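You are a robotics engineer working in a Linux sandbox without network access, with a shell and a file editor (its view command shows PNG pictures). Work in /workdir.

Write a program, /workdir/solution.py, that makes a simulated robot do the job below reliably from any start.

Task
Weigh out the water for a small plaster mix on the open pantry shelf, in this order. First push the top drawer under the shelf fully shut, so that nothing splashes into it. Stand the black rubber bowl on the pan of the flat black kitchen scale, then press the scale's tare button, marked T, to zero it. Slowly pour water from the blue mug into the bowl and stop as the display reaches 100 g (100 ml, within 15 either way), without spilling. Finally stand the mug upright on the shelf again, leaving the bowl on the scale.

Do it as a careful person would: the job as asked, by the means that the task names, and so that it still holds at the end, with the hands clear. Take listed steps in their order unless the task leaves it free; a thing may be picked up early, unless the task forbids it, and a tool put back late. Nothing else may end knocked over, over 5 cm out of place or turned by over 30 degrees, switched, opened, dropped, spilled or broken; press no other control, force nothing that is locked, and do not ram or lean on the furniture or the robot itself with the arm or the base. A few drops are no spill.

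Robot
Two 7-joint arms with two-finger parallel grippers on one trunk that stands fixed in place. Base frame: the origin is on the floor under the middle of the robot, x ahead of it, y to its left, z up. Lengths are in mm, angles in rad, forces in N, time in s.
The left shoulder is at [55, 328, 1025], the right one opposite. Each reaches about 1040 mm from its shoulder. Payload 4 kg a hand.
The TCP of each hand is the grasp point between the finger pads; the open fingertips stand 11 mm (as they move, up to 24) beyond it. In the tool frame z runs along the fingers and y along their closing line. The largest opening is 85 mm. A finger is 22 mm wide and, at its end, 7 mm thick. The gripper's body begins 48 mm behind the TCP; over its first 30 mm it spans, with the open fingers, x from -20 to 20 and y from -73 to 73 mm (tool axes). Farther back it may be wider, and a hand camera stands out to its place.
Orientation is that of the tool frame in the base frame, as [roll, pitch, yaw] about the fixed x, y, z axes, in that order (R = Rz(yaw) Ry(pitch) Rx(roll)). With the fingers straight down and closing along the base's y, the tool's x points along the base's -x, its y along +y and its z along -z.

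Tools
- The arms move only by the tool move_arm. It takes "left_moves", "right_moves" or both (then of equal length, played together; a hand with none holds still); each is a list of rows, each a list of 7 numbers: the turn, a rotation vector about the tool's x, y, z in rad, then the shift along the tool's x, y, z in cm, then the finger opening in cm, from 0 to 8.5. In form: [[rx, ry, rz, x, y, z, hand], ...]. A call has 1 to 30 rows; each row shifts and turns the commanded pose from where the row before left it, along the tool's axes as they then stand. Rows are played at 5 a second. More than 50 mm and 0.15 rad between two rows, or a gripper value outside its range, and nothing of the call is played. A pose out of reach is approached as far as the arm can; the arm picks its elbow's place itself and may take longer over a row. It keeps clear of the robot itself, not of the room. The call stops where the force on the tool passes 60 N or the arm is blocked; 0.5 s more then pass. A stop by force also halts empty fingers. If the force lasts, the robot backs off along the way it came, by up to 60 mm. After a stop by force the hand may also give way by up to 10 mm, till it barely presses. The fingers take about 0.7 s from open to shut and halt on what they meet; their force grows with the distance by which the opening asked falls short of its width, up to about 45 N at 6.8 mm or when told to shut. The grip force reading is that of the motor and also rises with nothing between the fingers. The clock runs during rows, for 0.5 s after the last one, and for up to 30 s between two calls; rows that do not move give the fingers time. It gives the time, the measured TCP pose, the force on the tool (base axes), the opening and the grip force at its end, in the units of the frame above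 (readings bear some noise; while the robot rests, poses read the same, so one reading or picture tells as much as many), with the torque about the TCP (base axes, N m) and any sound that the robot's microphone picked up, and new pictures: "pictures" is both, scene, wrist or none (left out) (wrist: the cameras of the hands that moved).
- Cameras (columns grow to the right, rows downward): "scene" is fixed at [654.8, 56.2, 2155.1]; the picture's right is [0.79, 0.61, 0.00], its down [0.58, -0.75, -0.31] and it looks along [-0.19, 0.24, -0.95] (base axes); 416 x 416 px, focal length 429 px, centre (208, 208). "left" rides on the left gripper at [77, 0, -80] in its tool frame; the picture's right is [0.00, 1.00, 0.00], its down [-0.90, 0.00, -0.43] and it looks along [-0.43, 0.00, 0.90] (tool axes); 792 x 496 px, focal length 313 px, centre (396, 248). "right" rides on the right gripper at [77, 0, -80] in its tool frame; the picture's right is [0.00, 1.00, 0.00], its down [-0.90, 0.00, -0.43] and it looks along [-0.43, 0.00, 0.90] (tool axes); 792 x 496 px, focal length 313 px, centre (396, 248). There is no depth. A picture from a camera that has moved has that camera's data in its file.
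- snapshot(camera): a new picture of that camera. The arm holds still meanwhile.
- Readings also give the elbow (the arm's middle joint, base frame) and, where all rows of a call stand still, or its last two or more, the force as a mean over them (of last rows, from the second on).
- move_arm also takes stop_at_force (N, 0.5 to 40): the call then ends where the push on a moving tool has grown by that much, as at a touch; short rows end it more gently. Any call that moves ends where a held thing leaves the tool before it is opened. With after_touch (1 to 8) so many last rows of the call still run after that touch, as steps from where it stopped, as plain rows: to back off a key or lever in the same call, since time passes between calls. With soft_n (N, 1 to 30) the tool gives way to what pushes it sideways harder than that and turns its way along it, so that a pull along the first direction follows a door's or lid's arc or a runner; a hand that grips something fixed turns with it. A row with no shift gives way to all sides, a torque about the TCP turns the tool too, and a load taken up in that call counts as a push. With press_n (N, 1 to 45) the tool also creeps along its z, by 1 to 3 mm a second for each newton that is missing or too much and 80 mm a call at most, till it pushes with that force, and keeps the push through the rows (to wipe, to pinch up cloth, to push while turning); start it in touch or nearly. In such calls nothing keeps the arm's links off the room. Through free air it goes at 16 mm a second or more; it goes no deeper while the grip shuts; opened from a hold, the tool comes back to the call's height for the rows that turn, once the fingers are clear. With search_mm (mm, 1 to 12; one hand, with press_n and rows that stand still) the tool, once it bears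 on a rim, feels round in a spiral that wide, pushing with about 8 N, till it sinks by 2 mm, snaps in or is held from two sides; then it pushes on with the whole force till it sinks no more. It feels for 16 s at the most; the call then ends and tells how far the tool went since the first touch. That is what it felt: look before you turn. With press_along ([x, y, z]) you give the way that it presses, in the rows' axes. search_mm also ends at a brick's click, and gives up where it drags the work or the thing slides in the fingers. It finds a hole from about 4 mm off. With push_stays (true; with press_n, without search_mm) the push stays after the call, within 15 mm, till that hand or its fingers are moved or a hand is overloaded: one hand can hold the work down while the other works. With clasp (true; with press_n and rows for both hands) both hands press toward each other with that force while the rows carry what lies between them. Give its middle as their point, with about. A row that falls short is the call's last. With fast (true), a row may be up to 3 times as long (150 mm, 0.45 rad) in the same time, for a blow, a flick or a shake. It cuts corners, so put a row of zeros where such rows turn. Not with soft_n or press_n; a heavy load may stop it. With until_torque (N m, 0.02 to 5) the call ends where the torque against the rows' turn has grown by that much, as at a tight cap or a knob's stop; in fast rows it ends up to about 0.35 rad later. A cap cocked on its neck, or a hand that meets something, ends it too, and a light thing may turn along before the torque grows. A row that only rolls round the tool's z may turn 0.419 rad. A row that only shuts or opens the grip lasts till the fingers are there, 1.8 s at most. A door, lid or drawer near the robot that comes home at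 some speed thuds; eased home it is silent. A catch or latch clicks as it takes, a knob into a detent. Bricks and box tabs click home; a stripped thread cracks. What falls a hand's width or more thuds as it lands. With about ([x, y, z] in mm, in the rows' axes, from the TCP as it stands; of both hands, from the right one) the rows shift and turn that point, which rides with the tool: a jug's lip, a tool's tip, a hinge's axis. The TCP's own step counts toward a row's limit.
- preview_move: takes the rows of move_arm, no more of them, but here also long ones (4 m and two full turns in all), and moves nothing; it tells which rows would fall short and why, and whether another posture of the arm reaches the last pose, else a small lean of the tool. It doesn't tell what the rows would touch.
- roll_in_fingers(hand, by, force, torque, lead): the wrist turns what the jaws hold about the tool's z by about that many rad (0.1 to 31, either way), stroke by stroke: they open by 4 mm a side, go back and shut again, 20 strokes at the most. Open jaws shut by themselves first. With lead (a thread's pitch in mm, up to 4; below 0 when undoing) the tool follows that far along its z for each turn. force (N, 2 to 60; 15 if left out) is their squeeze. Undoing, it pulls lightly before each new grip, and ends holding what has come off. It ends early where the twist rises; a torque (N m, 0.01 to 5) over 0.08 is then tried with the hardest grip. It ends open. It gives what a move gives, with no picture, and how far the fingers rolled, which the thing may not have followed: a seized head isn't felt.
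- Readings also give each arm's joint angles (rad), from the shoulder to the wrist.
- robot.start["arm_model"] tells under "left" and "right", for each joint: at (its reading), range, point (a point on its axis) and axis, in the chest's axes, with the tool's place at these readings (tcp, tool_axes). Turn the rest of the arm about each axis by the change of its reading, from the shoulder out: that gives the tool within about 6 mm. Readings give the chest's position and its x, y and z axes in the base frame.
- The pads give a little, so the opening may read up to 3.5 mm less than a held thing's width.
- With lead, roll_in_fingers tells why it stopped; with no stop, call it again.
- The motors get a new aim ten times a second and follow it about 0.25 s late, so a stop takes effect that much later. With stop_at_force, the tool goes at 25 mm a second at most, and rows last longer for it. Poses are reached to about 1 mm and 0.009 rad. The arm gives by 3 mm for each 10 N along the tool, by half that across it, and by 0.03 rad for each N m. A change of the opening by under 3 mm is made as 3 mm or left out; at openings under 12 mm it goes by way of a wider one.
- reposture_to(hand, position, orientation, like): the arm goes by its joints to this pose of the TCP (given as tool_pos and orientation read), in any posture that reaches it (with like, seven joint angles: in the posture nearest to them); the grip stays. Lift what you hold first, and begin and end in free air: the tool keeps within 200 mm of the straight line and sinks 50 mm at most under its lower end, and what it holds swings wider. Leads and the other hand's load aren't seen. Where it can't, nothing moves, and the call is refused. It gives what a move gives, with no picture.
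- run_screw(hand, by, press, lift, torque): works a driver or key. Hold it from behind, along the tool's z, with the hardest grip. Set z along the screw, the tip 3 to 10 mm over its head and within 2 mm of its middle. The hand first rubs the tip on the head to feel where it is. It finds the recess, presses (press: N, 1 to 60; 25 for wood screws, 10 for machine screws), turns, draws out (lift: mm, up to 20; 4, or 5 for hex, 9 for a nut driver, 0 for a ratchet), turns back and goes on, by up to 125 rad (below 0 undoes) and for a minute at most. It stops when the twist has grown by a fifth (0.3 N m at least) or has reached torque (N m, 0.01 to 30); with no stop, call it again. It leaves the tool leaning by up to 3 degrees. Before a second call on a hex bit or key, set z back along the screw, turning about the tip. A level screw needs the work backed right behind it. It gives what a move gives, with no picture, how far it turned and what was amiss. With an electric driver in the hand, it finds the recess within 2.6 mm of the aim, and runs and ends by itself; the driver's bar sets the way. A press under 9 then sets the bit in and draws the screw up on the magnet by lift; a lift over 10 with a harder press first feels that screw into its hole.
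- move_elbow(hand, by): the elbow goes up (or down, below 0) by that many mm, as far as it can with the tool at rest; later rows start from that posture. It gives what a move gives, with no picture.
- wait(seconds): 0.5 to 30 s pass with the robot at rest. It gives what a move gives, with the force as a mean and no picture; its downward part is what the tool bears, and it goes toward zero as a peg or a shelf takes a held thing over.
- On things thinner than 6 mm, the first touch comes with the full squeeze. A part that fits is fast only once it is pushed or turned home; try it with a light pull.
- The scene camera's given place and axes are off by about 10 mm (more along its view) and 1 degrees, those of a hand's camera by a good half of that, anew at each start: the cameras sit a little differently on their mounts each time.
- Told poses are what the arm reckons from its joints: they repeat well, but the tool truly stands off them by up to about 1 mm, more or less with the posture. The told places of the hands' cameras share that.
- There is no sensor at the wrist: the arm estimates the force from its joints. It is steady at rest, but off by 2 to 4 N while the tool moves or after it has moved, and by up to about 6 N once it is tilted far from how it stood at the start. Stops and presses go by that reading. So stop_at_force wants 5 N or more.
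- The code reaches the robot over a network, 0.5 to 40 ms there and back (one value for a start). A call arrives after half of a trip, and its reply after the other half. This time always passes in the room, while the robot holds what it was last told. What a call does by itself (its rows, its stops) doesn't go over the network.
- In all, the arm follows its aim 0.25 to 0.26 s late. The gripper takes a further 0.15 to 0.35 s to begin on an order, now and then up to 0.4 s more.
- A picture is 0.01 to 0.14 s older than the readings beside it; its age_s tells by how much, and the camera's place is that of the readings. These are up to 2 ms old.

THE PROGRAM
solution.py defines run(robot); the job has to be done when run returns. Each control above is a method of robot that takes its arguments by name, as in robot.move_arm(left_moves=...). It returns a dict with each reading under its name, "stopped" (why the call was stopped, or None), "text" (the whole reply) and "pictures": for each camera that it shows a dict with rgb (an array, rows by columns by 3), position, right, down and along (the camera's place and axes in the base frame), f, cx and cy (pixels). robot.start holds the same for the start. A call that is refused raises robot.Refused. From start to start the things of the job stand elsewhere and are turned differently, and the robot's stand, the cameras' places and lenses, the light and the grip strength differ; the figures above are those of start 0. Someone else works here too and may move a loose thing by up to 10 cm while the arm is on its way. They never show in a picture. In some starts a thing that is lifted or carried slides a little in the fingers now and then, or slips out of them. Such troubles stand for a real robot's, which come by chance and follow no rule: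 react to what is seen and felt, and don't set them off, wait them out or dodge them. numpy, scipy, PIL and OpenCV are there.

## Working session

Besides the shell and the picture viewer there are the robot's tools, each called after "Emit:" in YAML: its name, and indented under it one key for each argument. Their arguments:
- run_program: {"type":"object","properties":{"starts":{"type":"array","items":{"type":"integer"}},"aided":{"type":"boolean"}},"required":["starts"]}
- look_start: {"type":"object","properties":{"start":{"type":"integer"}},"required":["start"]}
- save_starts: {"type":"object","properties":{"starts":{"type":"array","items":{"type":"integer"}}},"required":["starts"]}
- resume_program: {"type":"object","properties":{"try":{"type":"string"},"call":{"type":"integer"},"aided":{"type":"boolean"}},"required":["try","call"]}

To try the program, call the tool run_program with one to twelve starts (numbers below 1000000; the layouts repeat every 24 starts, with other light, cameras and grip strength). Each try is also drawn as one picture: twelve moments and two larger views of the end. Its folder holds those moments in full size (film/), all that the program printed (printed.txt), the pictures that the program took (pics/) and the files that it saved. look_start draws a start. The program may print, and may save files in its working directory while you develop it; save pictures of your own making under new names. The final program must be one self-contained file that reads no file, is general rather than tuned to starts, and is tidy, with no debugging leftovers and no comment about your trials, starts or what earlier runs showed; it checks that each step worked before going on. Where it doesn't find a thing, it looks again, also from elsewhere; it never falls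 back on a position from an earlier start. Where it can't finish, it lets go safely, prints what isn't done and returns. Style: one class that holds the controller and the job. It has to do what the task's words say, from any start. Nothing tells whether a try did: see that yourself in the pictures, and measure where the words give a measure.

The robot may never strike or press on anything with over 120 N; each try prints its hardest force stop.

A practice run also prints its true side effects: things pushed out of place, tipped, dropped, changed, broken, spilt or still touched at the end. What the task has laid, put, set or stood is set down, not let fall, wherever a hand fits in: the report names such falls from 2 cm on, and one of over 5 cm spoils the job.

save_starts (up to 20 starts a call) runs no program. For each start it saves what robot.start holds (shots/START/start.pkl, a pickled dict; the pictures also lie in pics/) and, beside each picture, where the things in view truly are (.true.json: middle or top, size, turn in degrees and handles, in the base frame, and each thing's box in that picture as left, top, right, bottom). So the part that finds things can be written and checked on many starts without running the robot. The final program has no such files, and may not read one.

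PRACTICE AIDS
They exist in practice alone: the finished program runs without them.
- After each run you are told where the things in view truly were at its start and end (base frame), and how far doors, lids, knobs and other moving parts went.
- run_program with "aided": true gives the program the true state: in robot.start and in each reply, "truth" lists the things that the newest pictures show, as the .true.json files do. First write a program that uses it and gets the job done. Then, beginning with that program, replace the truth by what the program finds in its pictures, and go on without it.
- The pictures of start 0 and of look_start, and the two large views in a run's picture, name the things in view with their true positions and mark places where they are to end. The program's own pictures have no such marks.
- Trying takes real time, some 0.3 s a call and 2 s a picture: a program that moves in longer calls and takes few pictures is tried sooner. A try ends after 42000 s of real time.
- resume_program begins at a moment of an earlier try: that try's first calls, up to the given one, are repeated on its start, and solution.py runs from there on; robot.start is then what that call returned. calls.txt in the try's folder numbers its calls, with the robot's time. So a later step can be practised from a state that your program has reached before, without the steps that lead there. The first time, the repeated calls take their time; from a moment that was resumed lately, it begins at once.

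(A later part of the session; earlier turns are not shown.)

```bash
cd /workdir; cat dev/job.py
```

```text
    # ---- Ways for the steps of the job ----

    def park_ways(self, hand):
        """Poses back toward the hand's own shoulder and out to its side."""
        side = 1 if hand == "left" else -1
        swivel, reach, height, dip = choices(np.arange(0, 100, 15) * DEG * side, (420, 500), (1250, 1330), (30 * DEG, 55 * DEG))
        shoulder = np.multiply(self.robot.start["arm_model"][hand]["point"][1], (1, 1, 0))
        ways = chain(frame(shoulder) @ about(Z, swivel) @ along(X, reach) @ along(Z, height) @ aim(0, dip))
        cost = self.hand_cost(hand, ways, WIDE, walls=50, things=40) + np.abs(np.abs(swivel) - 35 * DEG)
        return ways, cost + 3 * np.exp(-self.gap("things", place_of(ways[:, 0]), hand) / 100)

    def lookout_ways(self, hand):
        """Poses whose camera sees the whole shelf and the floor before the drawer."""
        across, out, height, veer = choices(np.arange(-300, 301, 75), (-450, -400, -350), (340, 400, 460),
                                            np.arange(-30, 31, 15) * DEG)
        eyes = self.things["bay"] @ frame(np.transpose([across, out, height])) @ aim(np.pi / 2 + veer, 58 * DEG)
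        ways = chain(eyes @ about(Y, CAMERA_DIP) @ frame(-place_of(CAMERA)))
        cost = np.abs(across + 100 * (1 if hand == "left" else -1)) / 150 + np.abs(out + 400) / 100 + np.abs(veer)
        return ways, cost + np.abs(height - 400) / 100 + self.hand_cost(hand, ways, WIDE, walls=30)

    def drawer_ways(self, hand):
        """Pushes on the drawer's top rail with shut fingers: ready, at the rail, shut."""
        bay = self.things["bay"]
        across, slant, dip, roll = choices(np.arange(-240, 241, 60), np.arange(-45, 46, 15) * DEG,
                                           np.array([5, 15, 25]) * DEG, np.array([-90, 0, 90]) * DEG)
        tool = bay @ along(X, across) @ along(Z, RAIL_MIDDLE) @ aim(np.pi / 2 + slant, dip, roll)
        tool = tool @ along(Z, -self.fingertip(0) + 2)
        inward = bay[:3, 1]
        corners = carry(tool, [(x, y, self.fingertip(0) - 1) for x in (-10, 10) for y in (-6.5, 6.5)])
        lead = corners[np.arange(len(tool)), np.argmax(corners @ inward, 1)] - place_of(bay)
        tool = along(Z, 0.7 * (RAIL_MIDDLE - lead[:, 2])) @ along(inward, -lead @ inward) @ tool
        ways = chain(*[along(inward, depth) @ tool for depth in (self.rail - 35, RAIL_SHUT + 5)])
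        cost = self.hand_cost(hand, ways, 0, drawer=None) + np.abs(across) / 300 + np.abs(slant) + 0.3 * np.abs(roll)
        return ways, cost + self.hand_cost(hand, ways[:, :1], WIDE, things=2, drawer=10)

    def approach(self, poses, grip):
        """Ways to grips at these poses: from above the things, to just before the vessel, to the grip."""
        before = poses @ along(Z, -grip.back)
        return chain(self.lifted(before @ along(Z, -45)), before, poses)

    def pinches(self, hand, name):
        """Grips on a vessel's rim, one finger inside, with their costs."""
        vessel = self.things[name]
        foot, rim, height, _ = WALLS[name]
        veer, dip, side = choices(np.arange(-60, 61, 15) * DEG, np.arange(30, 81, 10) * DEG, (-1, 1))
        lean = np.arctan((rim - foot) / height)
        poses = (vessel @ about(Z, self.bearing(hand, vessel) + veer - heading_of(vessel[:3, 0])) @ along(Y, side * rim)
                 @ along(Z, height) @ about(X, -side * lean) @ along(Z, -10) @ aim(0, dip) @ along(Z, -8))
        ways = self.approach(poses, PINCH)
        cost = self.hand_cost(hand, ways, PINCH.opening, **{name: 1.5, "handle": 4}) + self.overreach(hand, ways)
        return ways, cost + 0.3 * np.abs(veer) + np.maximum(0, 55 * DEG - dip) * 2

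    def clasps(self, hand):
        """Grips round the mug's body, with their costs."""
        mug = self.things["mug"]
        veer, dip, height = choices(np.arange(-78, 79, 6) * DEG, np.arange(10, 61, 10) * DEG, (50, 60, 70))
        poses = frame(place_of(mug)) @ along(Z, height) @ aim(self.bearing(hand, mug) + veer, dip)
        ways = self.approach(poses, CLASP)
        cost = self.hand_cost(hand, ways, WIDE, mug=1.5, handle=4, walls=6) + self.overreach(hand, ways)
        return ways, cost + 0.3 * np.abs(veer) + (height - 50) / 40

    def move_ways(self, hand, name, grip, ends, efforts):
        """Ways that take a vessel, carry it low to one of the ends and leave it there.

        Also returns their costs and their ends.
        """
        vessel = self.things[name]
        grips, cost = self.pinches(hand, name) if grip is PINCH else self.clasps(hand)
        pick, goal = np.int32(choices(np.argsort(cost)[:24], range(len(ends))))
        start, end = np.tile(vessel, (len(pick), 1, 1)), ends[goal]
        level = np.maximum(vessel[2, 3], end[:, 2, 3]) + 15
        load = chain(start, along(Z, level - vessel[2, 3]) @ start, along(Z, level - end[:, 2, 3]) @ end, end)
        tools = load @ (np.linalg.inv(vessel) @ grips[pick, -1])[:, None]
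        tools = chain(tools, self.approach(tools[:, -1], grip)[:, 1::-1])
        cost = cost[pick] + efforts[goal] + self.overreach(hand, tools)
        alive = np.isfinite(cost)
        if alive.any():
            cost[alive] += self.hand_cost(hand, tools[alive], grip.opening, **self.own(name)) / 2
            cost[alive] += self.load_cost(hand, load[alive, 1:3], name, walls=-5, scale=3) / 2
        return chain(grips[pick], tools[:, 1:]), cost, end

    def bowl_ways(self, hand):
        bowl, pan = self.things["bowl"], self.things["scale"] @ frame(PAN)
        turn = heading_of(bowl[:3, 0]) + self.bearing(hand, pan) - self.bearing(hand, bowl)
        ends = frame(place_of(pan)) @ about(Z, turn + np.arange(-45, 46, 15) * DEG)
        return self.move_ways(hand, "bowl", PINCH, ends, np.zeros(len(ends)))

    def tare_ways(self, hand):
        """Presses on the button with the lowest edge of the shut fingers: above, near, down."""
        button = frame(carry(self.things["scale"], [BUTTON])[0])
        veer, dip = choices(np.arange(-45, 46, 15) * DEG, np.arange(25, 81, 10) * DEG)
        press = button @ aim(self.bearing(hand, button) + veer, dip) @ frame((9, 0, 1 - self.fingertip(0)))
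        ways = chain(self.lifted(press @ along(Z, -40)), along(Z, 15) @ press, along(Z, -4) @ press)
        cost = self.hand_cost(hand, ways, 0, scale=None) + 0.3 * np.abs(veer) + np.abs(dip - 60 * DEG)
        return ways, cost

    def mug_ways(self, hand, grip):
        """Ways that stand the mug beside the scale with its handle slanting away from the robot."""
        mug, scale = self.things["mug"], self.things["scale"]
        across, depth, turn = choices((-260, -190, 190, 260), (-130, -40), np.arange(0, 360, 20) * DEG)
        beside = carry(np.linalg.inv(self.things["bay"]), [place_of(scale)])[0, 0]
        ends = self.things["bay"] @ along(X, np.clip(beside + across, -400, 400)) @ along(Y, depth) @ about(Z, turn)
        slant = np.abs((heading_of(ends[:, :3, 0]) - self.bearing("left", ends) + np.pi) % (2 * np.pi) - np.pi)
        effort = np.linalg.norm(place_of(ends) - place_of(mug), axis=1) / 150 + 2 * np.abs(slant - 55 * DEG)
        effort += np.linalg.norm(turn_of(np.linalg.inv(mug) @ ends), axis=1)
        effort += self.load_cost(hand, chain(ends), "mug", scale=35, walls=50)
        best = np.argsort(effort)[:60]
        return self.move_ways(hand, "mug", grip, ends[best], effort[best])

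    def pour_poses(self, hold, aside, heading, tilts):
        """The mug's poses over the bowl at each tilt, as low as it and the hand can go.

        hold is the tool in the mug's frame; the lip that pours lies aside of the tool's line, and
        the tool keeps its heading throughout. Slow water clings to the mug's side, so that side
        stays over the bowl from lip to foot. Also returns the lip's heights over the bowl's rim.
        """
        _, radius, height, _ = WALLS["mug"]
        lip = heading_of(hold[:, :3, 2]) + aside
        tilted = about(Y, tilts) @ (frame((-radius, 0, -height)) @ about(Z, -lip))[:, None]
        facing = heading[:, None] - heading_of((tilted @ hold[:, None])[..., :3, 2])
        poses = about(Z, facing) @ along(X, np.interp(tilts / DEG, *LIP_PAST_MIDDLE)) @ tilted
        hand, mug = self.hand_balls(2 * radius)[:-3], self.vessel_balls("mug")
        centres = np.concatenate([carry(poses @ hold[:, None], hand[:, :3]), carry(poses, mug[:, :3])], 2)
        radii = np.r_[hand[:, 3], mug[:, 3]]
        _, rim, depth, _ = WALLS["bowl"]
        outside = np.hypot(centres[..., 0], centres[..., 1]) - rim
        floor = 9 - np.clip(np.abs(outside) - radii - 9, 0, np.where(outside > 0, depth - 5, 14))
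        rise = (floor + radii - centres[..., 2]).max(2)
        return frame(place_of(self.things["bowl"])) @ along(Z, depth + rise) @ poses, rise

    def pour_ways(self, hand):
        """Ways that clasp the mug, bring it over the bowl and tilt it, with their costs and settings."""
        mug = self.things["mug"]
        clasps, cost = self.clasps(hand)
        ranks = np.linspace(0, 1, 16) ** 1.5 * max(0, np.isfinite(cost).sum() - 1) * 0.9
        pick, aside, veer = choices(np.argsort(cost)[np.unique(np.int32(ranks))], ASIDES, np.arange(-45, 46, 15) * DEG)
        pick = np.int32(pick)
        hold = np.linalg.inv(mug) @ clasps[pick, -1]
        free = np.cos(heading_of(hold[:, :3, 2]) + aside) < np.cos(55 * DEG)
        heading = self.bearing(hand, self.things["bowl"]) + veer
        tilts = np.array([0, 20, 40, 55, 70, 80]) * DEG
        poses, rise = self.pour_poses(hold, aside, heading, tilts)
        start = np.tile(mug, (len(pick), 1, 1))
        load = chain(start, along(Z, poses[:, 0, 2, 3] - mug[2, 3]) @ start, poses)
        tools = load @ hold[:, None]
        cost = cost[pick] + self.overreach(hand, tools) + rise[:, 3:].mean(1) / 15 + 0.3 * np.abs(veer)
        cost += np.where(free, np.maximum(0, np.abs(aside) - 30 * DEG) * 8, np.inf)
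        cost += max(0, mug[1, 3] if hand == "right" else -mug[1, 3]) / 50
        alive = np.isfinite(cost)
        if alive.any():
            cost[alive] += self.hand_cost(hand, tools[alive, 1:], 78, **self.own("mug"), bowl=4, walls=4) / 2
            cost[alive] += self.load_cost(hand, load[alive, 1:], "mug", bowl=2, walls=0) / 2
        return chain(clasps[pick], tools[:, 1:]), cost, aside, heading

    def watch_ways(self, hand, busy):
        """Poses whose camera sees the display past the balls that the other arm will sweep."""
        display = self.things["scale"] @ frame(DISPLAY)
        veer, dip, distance, above = choices(np.arange(-90, 91, 15) * DEG, np.arange(30, 71, 10) * DEG,
                                             (170, 220, 280, 350, 430), (5 * DEG, 22 * DEG))
        heading = self.bearing(hand, display) + veer
        eyes = frame(place_of(display)) @ aim(heading, dip) @ along(Z, -distance)
        tools = eyes @ about(Y, CAMERA_DIP - above) @ frame(-place_of(CAMERA))
        ways = chain(self.lifted(tools), tools)
        cost = self.hand_cost(hand, ways, WIDE, robot=None) + self.overreach(hand, ways)
        cost += distance / np.sqrt(np.sin(dip)) / 100
        alive = np.flatnonzero(np.isfinite(cost))
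        balls = self.hand_balls(WIDE)
        spare = (ball_gap(np.float32(carry(ways[alive], balls[:, :3])), busy) - balls[:, 3]).min((1, 2)) - 35
        corners = carry(display, [(x, y, 0) for x in (-30, 0, 30) for y in (-12, 12)])
        sight = corners[:, None] + (place_of(eyes)[alive, None, None] - corners[:, None]) * np.linspace(0.05, 1, 20)[:, None]
        seen = np.minimum(ball_gap(np.float32(sight), busy), self.gap("bowl", sight, hand)).min((1, 2))
        cost[alive] += np.where((spare < 0) | (seen < 0), np.inf, 2 * np.exp(-np.abs(spare) / 25) + 2 * np.exp(-np.abs(seen) / 10))
        return ways, cost
```

```bash
cd /workdir; cat dev/seq.py
```

```text
    # ---- Handling things ----

    def reach(self, plan, what):
        """Brings the hand to the beginning of a plan's way."""
        if plan is None:
            raise RuntimeError(f"no way to {what}")
        self.swing(plan.hand, plan.track[0])
        self.go(plan.hand, plan.way[0])

    def park(self, hand):
        plan = self.choose(self.park_ways, [hand], keep=30)
        if plan is None:
            raise RuntimeError(f"no place to park the {hand} arm")
        self.swing(hand, plan.track[0])
        self.parked.add(hand)

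    def close_in(self, plan, ways_for, name, opening, point=(0, 0, 0), suits=None):
        """Brings the hand to just before a point on a thing, following it if it is moved meanwhile."""
        self.reach(plan, f"the {name}")
        hand = plan.hand
        self.grip(hand, opening)
        for _ in range(3):
            self.inspect(hand, name)
            plan = self.choose(ways_for, [hand], from_here=True, suits=suits)
            if plan is None:
                break
            self.go(hand, plan.way[0])
            self.exits[hand] = plan.way[:1]
            if self.feel(hand, plan.way[1], 12, step=10):
                break
            before = self.things[name]
            self.inspect(hand, name)
            shift = carry(self.things[name], [point])[0] - carry(before, [point])[0]
            if np.linalg.norm(shift) < 9 and np.linalg.norm(turn_of(np.linalg.inv(before) @ self.things[name])) < 0.2:
                plan.way[1:4] = frame(shift) @ plan.way[1:4]
                self.go(hand, plan.way[1])
                self.exits[hand] = plan.way[1::-1]
                return plan
            self.go(hand, *self.exits.pop(hand))
        raise RuntimeError(f"can't close in on the {name} from here")

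    def take(self, plan, name, grip):
        """Goes on to the plan's grip and shuts the fingers on the vessel."""
        hand, home = plan.hand, self.things[name]
        if self.feel(hand, plan.way[2], 10, step=8):
            raise RuntimeError(f"the fingers ran against the {name}")
        if not grip.least < self.grip(hand, 0) < grip.most:
            self.grip(hand, grip.opening)
            raise RuntimeError(f"the fingers missed the {name}")
        self.load = SimpleNamespace(hand=hand, name=name, grip=grip, hold=np.linalg.inv(home) @ plan.way[2], trail=[home])

    def load_pose(self):
        return self.command[self.load.hand] @ np.linalg.inv(self.load.hold)

    def move_load(self, *poses, step=12.0):
        """Takes the held vessel through poses of its own."""
        self.go(self.load.hand, *(np.array(poses) @ self.load.hold), step=step, turn=0.05)
        self.things[self.load.name] = poses[-1]

    def lift_load(self, *poses):
        """Lifts the held vessel gently and carries it on, noting the way back."""
        for pose in poses:
            self.move_load(pose, step=5.0 if len(self.load.trail) == 1 else 12.0)
            self.load.trail.append(pose)

    def gauge(self, freedom=1.0):
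        """Sees how the mug lies in the fingers now; freedom tells how far it is taken to have turned."""
        load = self.load
        tool = self.pose(load.hand)
        view = self.look(load.hand, settle=False)
        mug = tool @ np.linalg.inv(load.hold)
        mug, share = self.align(view, "mug", mug, (4, 2, 4, *np.multiply((.01, .04, .01), freedom)), tool)
        if share > 0.15:
            load.hold = np.linalg.inv(mug) @ tool

    def set_down(self, spot):
        """Lowers the held vessel till it stands, and lets go."""
        hand, name, grip = self.load.hand, self.load.name, self.load.grip
        self.move_load(along(Z, 15) @ spot)
        goal = along(Z, -30) @ spot @ self.load.hold
        for _ in range(4):
            height = self.load_pose()[2, 3]
            if not self.feel(hand, goal, 6, step=3) or self.load_pose()[2, 3] < spot[2, 3] + 4:
                break
            if height - self.load_pose()[2, 3] < 1.5:
                break
        self.things[name] = self.settled(name, self.load_pose()[None])[0]
        self.load = None
        self.exits[hand] = self.approach(self.command[hand][None], grip)[0, 1::-1]
        self.grip(hand, grip.opening)

    def put_back(self):
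        """Stands the held vessel where it was taken from."""
        load = self.load
        if self.state[load.hand + "_grip_width"] < load.grip.least:
            self.load, self.exits[load.hand] = None, ()
            return
        if load.grip is CLASP and self.tilt() > 10 * DEG:
            self.tilt_to(0.0, 2 * DEG)
        for pose in load.trail[:0:-1]:
            self.move_load(pose)
            if load.grip is CLASP:
                self.gauge()
        self.set_down(load.trail[0])

    def back_off(self, hand):
        """Leaves the way the hand came, or straight up, and opens it."""
        exits = self.exits.pop(hand, ())
        self.go(hand, *(exits if len(exits) else [self.lifted(self.command[hand])]), step=15)
        if self.opening[hand] != WIDE:
            self.grip(hand, WIDE)

    def withdraw(self):
        """Puts back whatever is held and parks both hands."""
        if self.load:
            self.put_back()
        busy = [hand for hand in HANDS if hand not in self.parked]
        for hand in busy:
            self.back_off(hand)
        for hand in busy:
            self.park(hand)

    # ---- Finding the things ----

    def look_round(self):
        """Views of the whole shelf from the hands."""
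        views = []
        for hand in HANDS:
            plan = self.choose(self.lookout_ways, [hand])
            if plan:
                self.reach(plan, "a lookout")
                views.append(self.look(hand))
                self.park(hand)
        return views

    def get_bearings(self):
        """Calibrates the hands' cameras and finds the bay roughly."""
        views = {camera: self.view(camera, picture) for camera, picture in self.state["pictures"].items()}
        bay = self.find_bay(views["scene"])
        for hand in HANDS:
            self.calibrate(views[hand])
        for hand in HANDS:
            self.go(hand, self.lifted(self.command[hand], 50))
            if bay is None:
                self.go(hand, along(Z, 150) @ self.command[hand] @ about(Y, -35 * DEG))
                bay = self.find_bay(self.look(hand))
        if bay is None:
            raise RuntimeError("the pantry shelf is not to be seen")
        self.things["bay"] = upright(bay)

    def measure_bay(self):
        """Places the bay exactly, and sees how far the drawer may stand out."""
        views = self.look_round()
        bays = [bay for bay in map(self.find_bay, views) if bay is not None]
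        if not bays:
            raise RuntimeError("the hands don't see the pantry shelf")
        self.things["bay"], self.wall_doubt = upright(np.mean(bays, 0)), 0.0
        for view in views:
            self.bound_drawer(view)

    def survey(self):
        """Finds the loose things from the fixed camera, and from the hands those that don't show there."""
        view = self.look("scene")
        bay = self.find_bay(view)
        if bay is not None:
            self.remount(view, bay, self.things["bay"])
            self.bound_drawer(view)
        missing = [name for name in LOOSE if not self.locate(view, name, 0.2 if name == "mug" else 0.45)]
        for view in self.look_round() if missing else ():
            missing = [name for name in missing if not self.locate(view, name, 0.4)]
        if missing:
            raise RuntimeError("not to be found: " + ", ".join(missing))

    # ---- The steps of the job ----

    def shut_drawer(self):
        plan = self.choose(self.drawer_ways)
        self.reach(plan, "the drawer")
        hand, (ready, home), inward = plan.hand, plan.way, self.things["bay"][:3, 1]
        self.grip(hand, 0)
        self.exits[hand] = [ready]
        for force in (12, 12, 20, 20, 30, 40, 40, 40):
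            stopped = self.feel(hand, along(inward, 30) @ home, force, step=5)
            short = (place_of(home) - place_of(self.pose(hand))) @ inward
            if not stopped:
                raise RuntimeError("the fingers missed the drawer")
            if short < 20 and ("click" in self.state["text"] or force == 40):
                self.shut, self.rail = True, RAIL_SHUT
                return
        raise RuntimeError("the drawer does not go in")

    def bowl_on_pan(self):
        return np.linalg.norm(place_of(self.things["bowl"]) - carry(self.things["scale"], [PAN])[0]) < 15

    def place_bowl(self):
        plan = self.close_in(self.choose(self.bowl_ways), self.bowl_ways, "bowl", PINCH.opening)
        if self.bowl_on_pan():
            return
        self.take(plan, "bowl", PINCH)
        self.tared = self.grams > 0
        self.lift_load(*(plan.way[3:5] @ np.linalg.inv(self.load.hold)))
        self.locate(self.look(plan.hand), "scale", 0.45, 170)
        self.set_down(frame(carry(self.things["scale"], [PAN])[0], turn_of(plan.settings[0])))
        self.back_off(plan.hand)
        self.inspect(plan.hand, "bowl")

    def tare(self):
        plan = self.close_in(self.choose(self.tare_ways), self.tare_ways, "scale", 0, BUTTON)
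        if not self.bowl_on_pan():
            return
        for force in (8, 14, 22, 40):
            self.feel(plan.hand, along(Z, -0.3 * force) @ plan.way[2], force, step=2)
            clicked = "click" in self.state["text"]
            self.go(plan.hand, plan.way[1])
            if clicked:
                break
        self.back_off(plan.hand)
        grams = self.read(self.inspect(plan.hand, "scale"))
        self.tared = clicked if grams is None else grams == 0
        if not self.tared:
            raise RuntimeError("the scale is not zeroed")

    def plan_watch(self, plan):
        """A plan for the free hand to see the display all through a pour, or None."""
        mugs = fill(plan.way[None, 3:])[0, ::2] @ np.linalg.inv(plan.way[2]) @ self.things["mug"]
        middles = carry(mugs, [(0, 0, 25), (0, 0, 70), (55, 0, 55)]).reshape(-1, 3)
        busy = np.vstack([self.body_balls(plan.hand, plan.track[len(plan.track) // 4::3]),
                          np.column_stack([middles, np.tile([48, 48, 30], len(mugs))])])
        return self.choose(partial(self.watch_ways, busy=busy), [self.other(plan.hand)], keep=40)

    def plan_pour(self):
        return self.choose(self.pour_ways, suits=self.plan_watch)

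    def eases_pouring(self, plan):
        """Whether the mug can be poured from once a plan has moved it."""
        mug, self.things["mug"] = self.things["mug"], plan.settings[0]
        pour = self.plan_pour()
        self.things["mug"] = mug
        return pour is not None

    def shift_mug(self):
        """Stands the mug elsewhere, turned so that it can be taken for pouring."""
        for grip in (CLASP, PINCH):
            ways_for = partial(self.mug_ways, grip=grip)
            plan = self.choose(ways_for)
            if plan:
                break
        plan = self.close_in(plan, ways_for, "mug", grip.opening, suits=self.eases_pouring)
        self.take(plan, "mug", grip)
        self.lift_load(*(plan.way[3:5] @ np.linalg.inv(self.load.hold)))
        self.set_down(plan.settings[0])

    def weigh(self, eye):
        for _ in range(3):
            grams = self.read(self.look(eye, settle=False))
            if grams is not None:
                return grams
        raise RuntimeError("the display can't be read")

    def tilt(self):
        return np.arccos(min(1, self.load_pose()[2, 2]))

    def tilt_to(self, tilt, pace):
        """Tilts the mug over the bowl, by at most this angle in each row."""
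        load = self.load
        tilts = np.linspace(self.tilt(), tilt, int(abs(tilt - self.tilt()) / pace) + 2)[1:]
        self.move_load(*self.pour_poses(load.hold[None], load.aside, load.heading[None], tilts)[0][0])

    def trickle(self, eye):
        """Tilts the mug step by step, each step worth fewer grams, till the display reaches the mark."""
        while self.grams < STOP_GRAMS:
            tilt = self.tilt()
            self.dry = tilt > 95 * DEG
            if self.dry:
                raise RuntimeError("the mug has run dry")
            grams_per_rad = min((WALLS["mug"][1] - WALLS["mug"][3]) ** 3 * np.pi / 1000 / np.cos(tilt) ** 2, 370)
            more = np.clip(0.45 * (STOP_GRAMS + 2 - self.grams), 5, 17) / grams_per_rad
            self.gauge(freedom=0)
            self.tilt_to(tilt + more, more / 3.5)
            self.grams = max(self.grams, self.weigh(eye))

    def pour(self):
        plan = self.plan_pour()
        if plan is None:
            return self.shift_mug()
        plan = self.close_in(plan, self.pour_ways, "mug", WIDE, suits=self.plan_watch)
        self.take(plan, "mug", CLASP)
        self.load.aside, self.load.heading = plan.settings
        watch = self.plan_watch(plan)
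        self.reach(watch, "watch the display")
        eye = watch.hand
        self.go(eye, watch.way[1])
        self.exits[eye] = watch.way[:1]
        grams = self.read(self.inspect(eye, "scale"))
        if grams is None or not self.bowl_on_pan():
            raise RuntimeError("the scale is not ready for pouring")
        if grams and not self.grams:
            self.tared = False
            raise RuntimeError("the scale is not zeroed")
        self.grams = grams
        if self.grams < ENOUGH_GRAMS:
            self.lift_load(along(Z, 15) @ plan.way[3] @ np.linalg.inv(self.load.hold))
            self.gauge()
            self.lift_load(along(Z, 15) @ plan.way[4] @ np.linalg.inv(plan.way[2]) @ self.load.trail[0])
            self.gauge()
            self.tilt_to(12 * DEG, 2 * DEG)
        while self.grams < ENOUGH_GRAMS:
            self.trickle(eye)
            self.tilt_to(self.tilt() - 14 * DEG, 2 * DEG)
            self.state = self.robot.wait(seconds=2)
            self.grams = self.weigh(eye)
        self.poured = True

    def undone(self):
        """The steps that remain, in their order."""
        placed = "bowl" in self.things and "scale" in self.things and self.bowl_on_pan()
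        steps = [(self.shut, "shut the drawer", self.shut_drawer), (placed, "stand the bowl on the scale", self.place_bowl),
                 (self.tared, "tare the scale", self.tare), (self.poured, "pour 100 g of water", self.pour)]
        return {what: step for done, what, step in steps if not done}

    def attempt(self, *actions):
        """Does the actions in turn. Tells whether all went well."""
        try:
            for action in actions:
                action()
        except (RuntimeError, self.robot.Refused) as error:
            print("setback:", error)
            self.setbacks += 1
            return False
        return True

    def run(self):
        if self.attempt(self.get_bearings):
            for _ in range(ROUNDS):
                if self.wall_doubt and not self.attempt(self.withdraw, self.measure_bay):
                    continue
                if self.attempt(self.withdraw, self.survey):
                    steps = list(self.undone().values())
                    if not steps or self.dry:
                        break
                    self.attempt(steps[0])
            self.attempt(self.withdraw)
        for what in self.undone():
            print("not done:", what)
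        print(f"the display last showed {self.grams} g")


def run(robot):
    WaterWeigher(robot).run()
```

```bash
cd /workdir; cat dev/tail.py dev/build.py dev/dry.py dev/dryall.sh dev/vv.py dev/ed.py; ls runs; ls runs/012_start0 | head -50
```

```text
# ======== DEV ========
import time as _t, pickle as _p, traceback as _tb
np.set_printoptions(precision=1, suppress=True, linewidth=220)
_T0 = _t.time(); _TRUTH = {}; _N = [0]; _W = WaterWeigher
def _log(w, *a): print(f"[{_t.time()-_T0:5.0f}|{w.state['time']:5.1f}]", *a, flush=True)
def _true(): 
    try: return _things(_TRUTH, frame)
    except Exception: return {}
def _err(w, name):
    T = _true()
    if name not in T or name not in w.things: return ''
    d = place_of(w.things[name]) - place_of(T[name]); y = np.degrees((heading_of(w.things[name][:3, 0]) - heading_of(T[name][:3, 0]) + np.pi) % (2 * np.pi) - np.pi)
    if 'bay' in T: d = d @ T['bay'][:3, :3]
    return f'err {d}' + (f' {y:.1f}deg' if name != 'bowl' else '')
def _rel(w, pose): return (np.linalg.inv(w.things['bay']) @ pose)[:3, 3] if 'bay' in w.things else pose[:3, 3]
def _wrap(name, after=None, before=None):
    f = getattr(_W, name)
    def g(self, *a, **k):
        if before: before(self, *a, **k)
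        r = f(self, *a, **k)
        if after: after(self, r, *a, **k)
        return r
    setattr(_W, name, g)
class _Tap:
    def __init__(s, r): s.r = r; s.start = r.start; s.Refused = r.Refused; s.note(r.start)
    def note(s, r):
        for t in r.get('truth') or []: _TRUTH[t['name']] = t
        return r
    def __getattr__(s, n): return lambda **k: s.note(getattr(s.r, n)(**k))
def _view(w, v, camera, picture):
    _N[0] += 1; v.n = _N[0]
    st = {k: x for k, x in w.state.items() if k not in ('pictures', 'truth')}
    pic = dict(picture); pic['rgb'] = cv2.imencode('.png', np.ascontiguousarray(picture['rgb']))[1]
    _p.dump(dict(camera=camera, picture=pic, state=st, things=dict(w.things), mount=dict(w.mount), truth=dict(_TRUTH), load=w.load and {k: x for k, x in vars(w.load).items()}, rail=w.rail, model=w.robot.start['arm_model']), open(f'view{v.n:03d}.pkl', 'wb'))
_wrap('view', _view)
_S = {}
_wrap('search', lambda w, r, v, name, poses: _S.__setitem__(name, _S.get(name, ()) + (round(float(r[1]), 2),)))
_wrap('align', lambda w, r, v, name, *a, **k: _S.__setitem__(name + 'q', round(float(r[1]), 2)))
_wrap('locate', lambda w, r, v, name, *a: _log(w, f'  v{v.n} {v.camera} {name} {r} {_S.pop(name, None)} q{_S.pop(name + "q", None)}', _rel(w, w.things[name]) if r else '', _err(w, name) if r else ''))
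def _fb(w, r, v):
    T = _true(); d = None
    if r is not None and 'bay' in T: d = np.linalg.inv(T['bay']) @ r; d = np.r_[d[:3, 3], np.degrees(turn_of(d))]
    _log(w, f'  v{v.n} {v.camera} bay', _S.pop('bay', None), _S.pop('bayq', None), d)
_wrap('find_bay', _fb)
_wrap('bound_drawer', lambda w, r, v: w.shut or _log(w, f'  v{v.n} rail', w.rail))
_wrap('inspect', lambda w, r, *a: _log(w, '  bay', _S.pop('bayq', None), _err(w, 'bay')))
_wrap('calibrate', lambda w, r, v: _log(w, '  mount', v.camera, place_of(w.mount[v.camera]), np.degrees(turn_of(w.mount[v.camera])), _S.pop('padsq', None)))
_wrap('read', lambda w, r, v: _log(w, f'  v{v.n} READ', r, _S.pop('display', None), f'tilt {np.degrees(w.tilt()):.1f}' if w.load else ''))
def _feel(w, r, hand, goal, force, step=4):
    s = w.state; _log(w, '  feel', hand, force, r, _rel(w, w.pose(hand)), 'to go', np.linalg.norm(place_of(goal) - place_of(w.pose(hand))).round(1), 'F', s[hand + '_ft_force'], [l for l in s['text'].split('\n') if 'heard' in l])
_wrap('feel', _feel)
_wrap('grip', lambda w, r, hand, o: o or _log(w, '  grip', hand, r, w.state[hand + '_grip_force']))
def _choose(w, r, f, *a, **k):
    f = getattr(f, 'func', f)
    if f.__name__ == 'park_ways' or (r is None and f.__name__ == 'watch_ways'): return
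    if r is None: return _log(w, 'PLAN', f.__name__, None)
    T = r.way[min(2, len(r.way) - 1)]; z = T[:3, 2]
    _log(w, 'PLAN', f.__name__, r.hand, f'{r.cost:.1f}', _rel(w, T), f"veer {np.degrees((heading_of(z) - w.bearing(r.hand, T) + np.pi) % (2 * np.pi) - np.pi):.0f} dip {np.degrees(np.arcsin(-z[2])):.0f}", [round(np.degrees(s)) for s in r.settings if np.ndim(s) == 0])
_wrap('choose', _choose)
def _gauge(w, r, freedom=1):
    d = _S['hold'] @ np.linalg.inv(w.load.hold); e = ''
    if 'mug' in _TRUTH:
        m = w.pose(w.load.hand) @ np.linalg.inv(w.load.hold); e = carry(m, [(19, 0, 47.5)])[0] - _TRUTH['mug']['centre'], _TRUTH['mug']['tilt'], round(np.degrees(np.arccos(min(1, m[2, 2]))), 1)
    _log(w, f'  v{_N[0]} gauge', _S.pop('mugq', None), place_of(d), np.degrees(turn_of(d)), 'w', w.state[w.load.hand + '_grip_width'], e)
_wrap('gauge', _gauge, lambda w, freedom=1: _S.__setitem__('hold', w.load.hold))
for _n in ('shut_drawer', 'place_bowl', 'tare', 'pour', 'put_back', 'survey', 'measure_bay'):
    _wrap(_n, None, lambda w, n=_n: _log(w, '==', n))
def _play(w, r, hand, steps, **k):
    h = [l for l in w.state['text'].split('\n') if 'heard' in l]
    if h and not k: _log(w, '  HEARD', h)
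_wrap('play', _play)
def run(robot):
    w = _W(_Tap(robot))
    #HOOK
    w.run(); _log(w, 'END', 'setbacks', w.setbacks)
def _nopour(w):
    def stop(eye):
        w.weigh(eye); w.poured = True; raise RuntimeError('dev stop')
    w.trickle = stop
import sys
# usage: build.py final | dev [hook code]
src=''.join(open(f'/workdir/dev/{n}.py').read() for n in ('core','see','job','seq'))
if sys.argv[1]=='dev':
    lay=open('/workdir/dev/lay.py').read(); lay=lay[lay.index('def things'):].replace('def things','def _things')
    src+=open('/workdir/dev/tail.py').read().replace('#HOOK','\n    '.join(sys.argv[2:]))+lay
compile(src,'solution.py','exec')
open('/workdir/solution.py','w').write(src); print(len(src.splitlines()),'lines')
# kinematic dry run with true poses: dry.py [-v] [-m] starts
exec(open('/workdir/dev/v0.py').read())
V='-v' in sys.argv; MOVE='-m' in sys.argv; FAR='-f' in sys.argv
class Refused(Exception): pass
class Sim:
    Refused=Refused
    def __init__(s,i):
        s.start=pickle.load(open(f'/workdir/shots/{i}/start.pkl','rb')); s.st=dict(s.start); s.T=lay.things(lay.truth(i),frame); s.held=None; s.g=0; s.tare=0; s.calls=0; s.minw=999; s.minr=999
        s.k=WaterWeigher(s); s.cmd={h:s.k.pose(h) for h in HANDS}; s.k.things=s.T; s.k.wall_doubt=0; s.k.rail=-325
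        s.onset=np.random.default_rng(i).uniform(30,62)
        s.moved=not MOVE; s.rng=np.random.default_rng(i+int(time.time()))
    def put(s,h,T,q):
        s.st=dict(s.st); s.st[h+'_tool_pos']=T[:3,3]; s.st[h+'_orientation']=Rotation.from_matrix(T[:3,:3]).as_euler('xyz'); s.st[h+'_joint angles']=q; s.cmd[h]=T; s.k.state=s.st
        if s.held and s.held[0]==h: s.T[s.held[1]]=T@s.held[2]
        c,r=s.k.arm_balls(s.k.forward(h,np.array(q)[None])[1]); b=s.k.hand_balls(s.st[h+'_grip_width']); c=np.vstack([c[0],carry(T,b[:,:3])]); r=np.r_[r,b[:,3]]
        s.minw=min(s.minw,(s.k.gap('walls',np.float32(c),h)-r).min()); g=(s.k.gap('robot',np.float32(c),h)-r).min()
        if g<min(s.minr,10):
            import inspect; s.where=h+str([f.function for f in inspect.stack()][2:7])
        s.minr=min(s.minr,g)
    def reposture_to(s,hand,position,orientation,like):
        s.calls+=1; s.put(hand,frame(position,Rotation.from_euler('xyz',orientation).as_rotvec()),like); s.st.update(stopped=None,text='',time=s.st['time']+2.5); return s.st
    def wait(s,seconds): s.st=dict(s.st); s.st['time']+=seconds; return s.st
    def move_arm(s,left_moves=None,right_moves=None,stop_at_force=None):
        s.calls+=1; h='left' if left_moves else 'right'; rows=np.array(left_moves or right_moves); stop=None; text=''
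        assert len(rows)<=30 and np.linalg.norm(rows[:,:3],axis=1).max()<=.15 and np.linalg.norm(rows[:,3:6],axis=1).max()<=5
        for r in rows:
            T=s.cmd[h]@frame(r[3:6]*10,r[:3]); q,miss,_=s.k.solve(h,np.array(s.st[h+'_joint angles'])[None],T[None],4)
            if miss[0]>8: text='out of reach'; break
            s.put(h,T,q[0]); s.st['time']+=.2
            if stop_at_force:
                tip=carry(T,[(x,y,s.k.fingertip(0)) for x in(-10,10) for y in (-6,6)]); l=carry(np.linalg.inv(s.T['bay']),tip)
                if l[:,2].max()<-40 and l[:,1].max()>RAIL_SHUT: stop=text='click'; s.k.rail=RAIL_SHUT
                if s.held and s.T[s.held[1]][2,3]<s.k.settled(s.held[1],s.T[s.held[1]][None])[0][2,3]+1: stop=text='touch'
                if not s.held and s.st[h+'_grip_width']==0 and np.abs(tip-carry(s.T['scale'],[BUTTON])).max(1).min()<9 and tip[:,2].min()<1054: stop=text='click'; s.tare=60
                if stop: break
        w=rows[-1,6]*10
        if w>0: s.held=None if s.held and s.held[0]==h else s.held
        elif not s.held and s.st[h+'_grip_width']>0:
            for n,rad,wd in (('mug',0,78.4),('mug',37.5,3.),('bowl',57,5.6)):
                l=carry(np.linalg.inv(s.T[n]),[place_of(s.cmd[h])])[0]
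                if abs(np.hypot(*l[:2])-rad)<8 and l[2]<90: s.held=(h,n,np.linalg.inv(s.cmd[h])@s.T[n],wd)
        s.st=dict(s.st); s.st[h+'_grip_width']=s.held[3] if s.held and s.held[0]==h else w
        tilt=np.degrees(np.arccos(min(1,s.T['mug'][2,2]))); s.g=max(s.g,int((tilt-s.onset)*5.5))
        s.st.update(stopped=stop,text=text); s.st['time']+=.5; return s.st
class W(WaterWeigher):
    def view(s,c,p): return SimpleNamespace(camera=c)
    def look(s,c,settle=True): return SimpleNamespace(camera=c)
    def calibrate(s,v): pass
    def remount(s,*a): pass
    def find_bay(s,v): return s.robot.T['bay']@(frame(np.r_[s.random.normal(size=2)*12,0]) if 'bay' not in s.things else np.eye(4))
    def bound_drawer(s,v): s.rail=max(s.rail,-340)
    def locate(s,v,n,*a):
        r=s.robot
        if not r.moved and s.tared and v.camera!='scene' and n=='mug' and s.step=='pour':
            r.moved=True
            for _ in range(100):
                a=r.rng.uniform(0,7); T=frame(r.rng.uniform(40,100)*np.array([np.cos(a),np.sin(a),0]))@r.T['mug']; l=carry(np.linalg.inv(r.T['bay']),[place_of(T)])[0]
                if -444<l[0] and -200<l[1]<180 and s.gap('scale',np.float32(carry(T,[(0,0,5),(60,0,5)])),'left').min()>55: r.T['mug']=T; s.log.append(f'moved {l[:2].round()}'); break
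        s.things[n]=s.settled(n,r.T[n][None])[0] if not (s.load and s.load.name==n) else r.T[n]; return True
    def align(s,v,n,p,*a,**k): return p,1
    def read(s,v): return s.robot.g+60-s.robot.tare
    depth=0
    def choose(s,f,*a,**k):
        n=getattr(f,'func',f).__name__[:4]+('P' if getattr(f,'keywords',{}).get('grip') is PINCH else '')
        if n not in('look','park','watc'): s.step=n
        t=time.time(); s.depth+=1; p=super().choose(f,*a,**k); s.depth-=1
        if not s.depth and n not in ('park','look'): s.log.append(f"{n}:"+(f'{p.hand[0]}{p.cost:.1f}' if p else 'NONE')+(f'({time.time()-t:.0f}s)' if time.time()-t>4 else ''))
        return p
for i in [int(a) for a in sys.argv[1:] if a[0]!='-']:
    r=Sim(i); w=W(r); w.log=[]; t0=time.time(); print('=====',i); w.run()
    print(' '.join(w.log),f"| setbacks {w.setbacks} calls {r.calls} t {r.st['time']:.0f} wall {r.minw:.0f} robot {r.minr:.0f} cpu {time.time()-t0:.0f}",r.__dict__.get('where',''),flush=True)
cd /workdir; (timeout 570 python3 dev/dry.py $1 0 1 2 3 4 5 6 7 8 9 10 11 > /tmp/a.txt 2>&1 &  timeout 570 python3 dev/dry.py $1 12 13 14 15 16 17 18 19 20 21 22 23 > /tmp/b.txt 2>&1; wait); cat /tmp/a.txt /tmp/b.txt | grep -v "display last" | uniq -c | sed 's/draw.*tare:[lr][0-9.]*//; s/^ *1 //' | tr '\n' ' ' | sed 's/=====/\n/g' | cut -c1-330
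exec(open('/workdir/dev/v0.py').read())
import glob
from PIL import Image, ImageDraw
class F2:
    def __init__(s,d): s.start=dict(d['state']); s.start['arm_model']=d['model']
def load(run,n):
    f=sorted(glob.glob(f'/workdir/runs/{run}*'))[-1]+f'/view{n:03d}.pkl'; return loadf(f)
def loadf(f):
    d=pickle.load(open(f,'rb')); p=d['picture']; p['rgb']=cv2.imdecode(p['rgb'],1)
    w=WaterWeigher(F2(d)); w.things=dict(d['things']); w.mount=dict(d['mount']); w.rail=d['rail']; w.wall_doubt=0
    if d['load']: w.load=SimpleNamespace(**d['load'])
    v=w.view(d['camera'],p); v.rgb=p['rgb']; v.T=lay.things(d['truth'],frame); v.truth=d['truth']; v.f_=f
    return w,v
def bright(rgb,g=0.55): return (255*(rgb/255.)**g).astype(np.uint8)
def label(im,t):
    im=Image.fromarray(im); ImageDraw.Draw(im).text((4,4),t,fill=(255,255,0)); return im
if __name__=='__main__' and len(sys.argv)>3 and sys.argv[0].endswith('vv.py'):
    ims=[]; cols=int(sys.argv[1]); sc=float(sys.argv[2]); mask=None
    for a in sys.argv[3:]:
        if a[0]=='-': mask=a[1:]; continue
        run,ns=a.split(':')
        for n in ns.split(','):
            w,v=load(run,int(n))
            ims.append(label(draw(w,v,bright(v.rgb,.7),[(k,p) for k,p in v.T.items() if k!='bay'] if mask else [],1,mask),f'{run}:{n}'))
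    mont(ims,cols,sc,'/workdir/dev/m.png')
def sub(f, a, b, n=1):
    f='/workdir/dev/'+f; s=open(f).read(); assert s.count(a)==n,(f,a,s.count(a)); open(f,'w').write(s.replace(a,b))
def cut(f, a, b, new=''):
    f='/workdir/dev/'+f; s=open(f).read(); i=s.index(a); j=s.index(b,i) if b else len(s); open(f,'w').write(s[:i]+new+s[j:])
003_start2
004_start2
005_start2
006_start2
007_start2
008_start2
009_start2
010_start2
011_start2
012_start0
012_start15
012_start3
calls.txt
film
film.png
pics
printed.txt
solution.py
view001.pkl
view002.pkl
view003.pkl
view004.pkl
view005.pkl
view006.pkl
view007.pkl
view008.pkl
view009.pkl
view010.pkl
view011.pkl
view012.pkl
view013.pkl
view014.pkl
view015.pkl
view016.pkl
view017.pkl
view018.pkl
view019.pkl
view020.pkl
view021.pkl
view022.pkl
view023.pkl
view024.pkl
view025.pkl
view026.pkl
view027.pkl
view028.pkl
view029.pkl
view030.pkl
view031.pkl
view032.pkl
view033.pkl
view034.pkl
view035.pkl
view036.pkl
view037.pkl
view038.pkl
view039.pkl
view040.pkl
view041.pkl
view042.pkl
view043.pkl
view044.pkl
```

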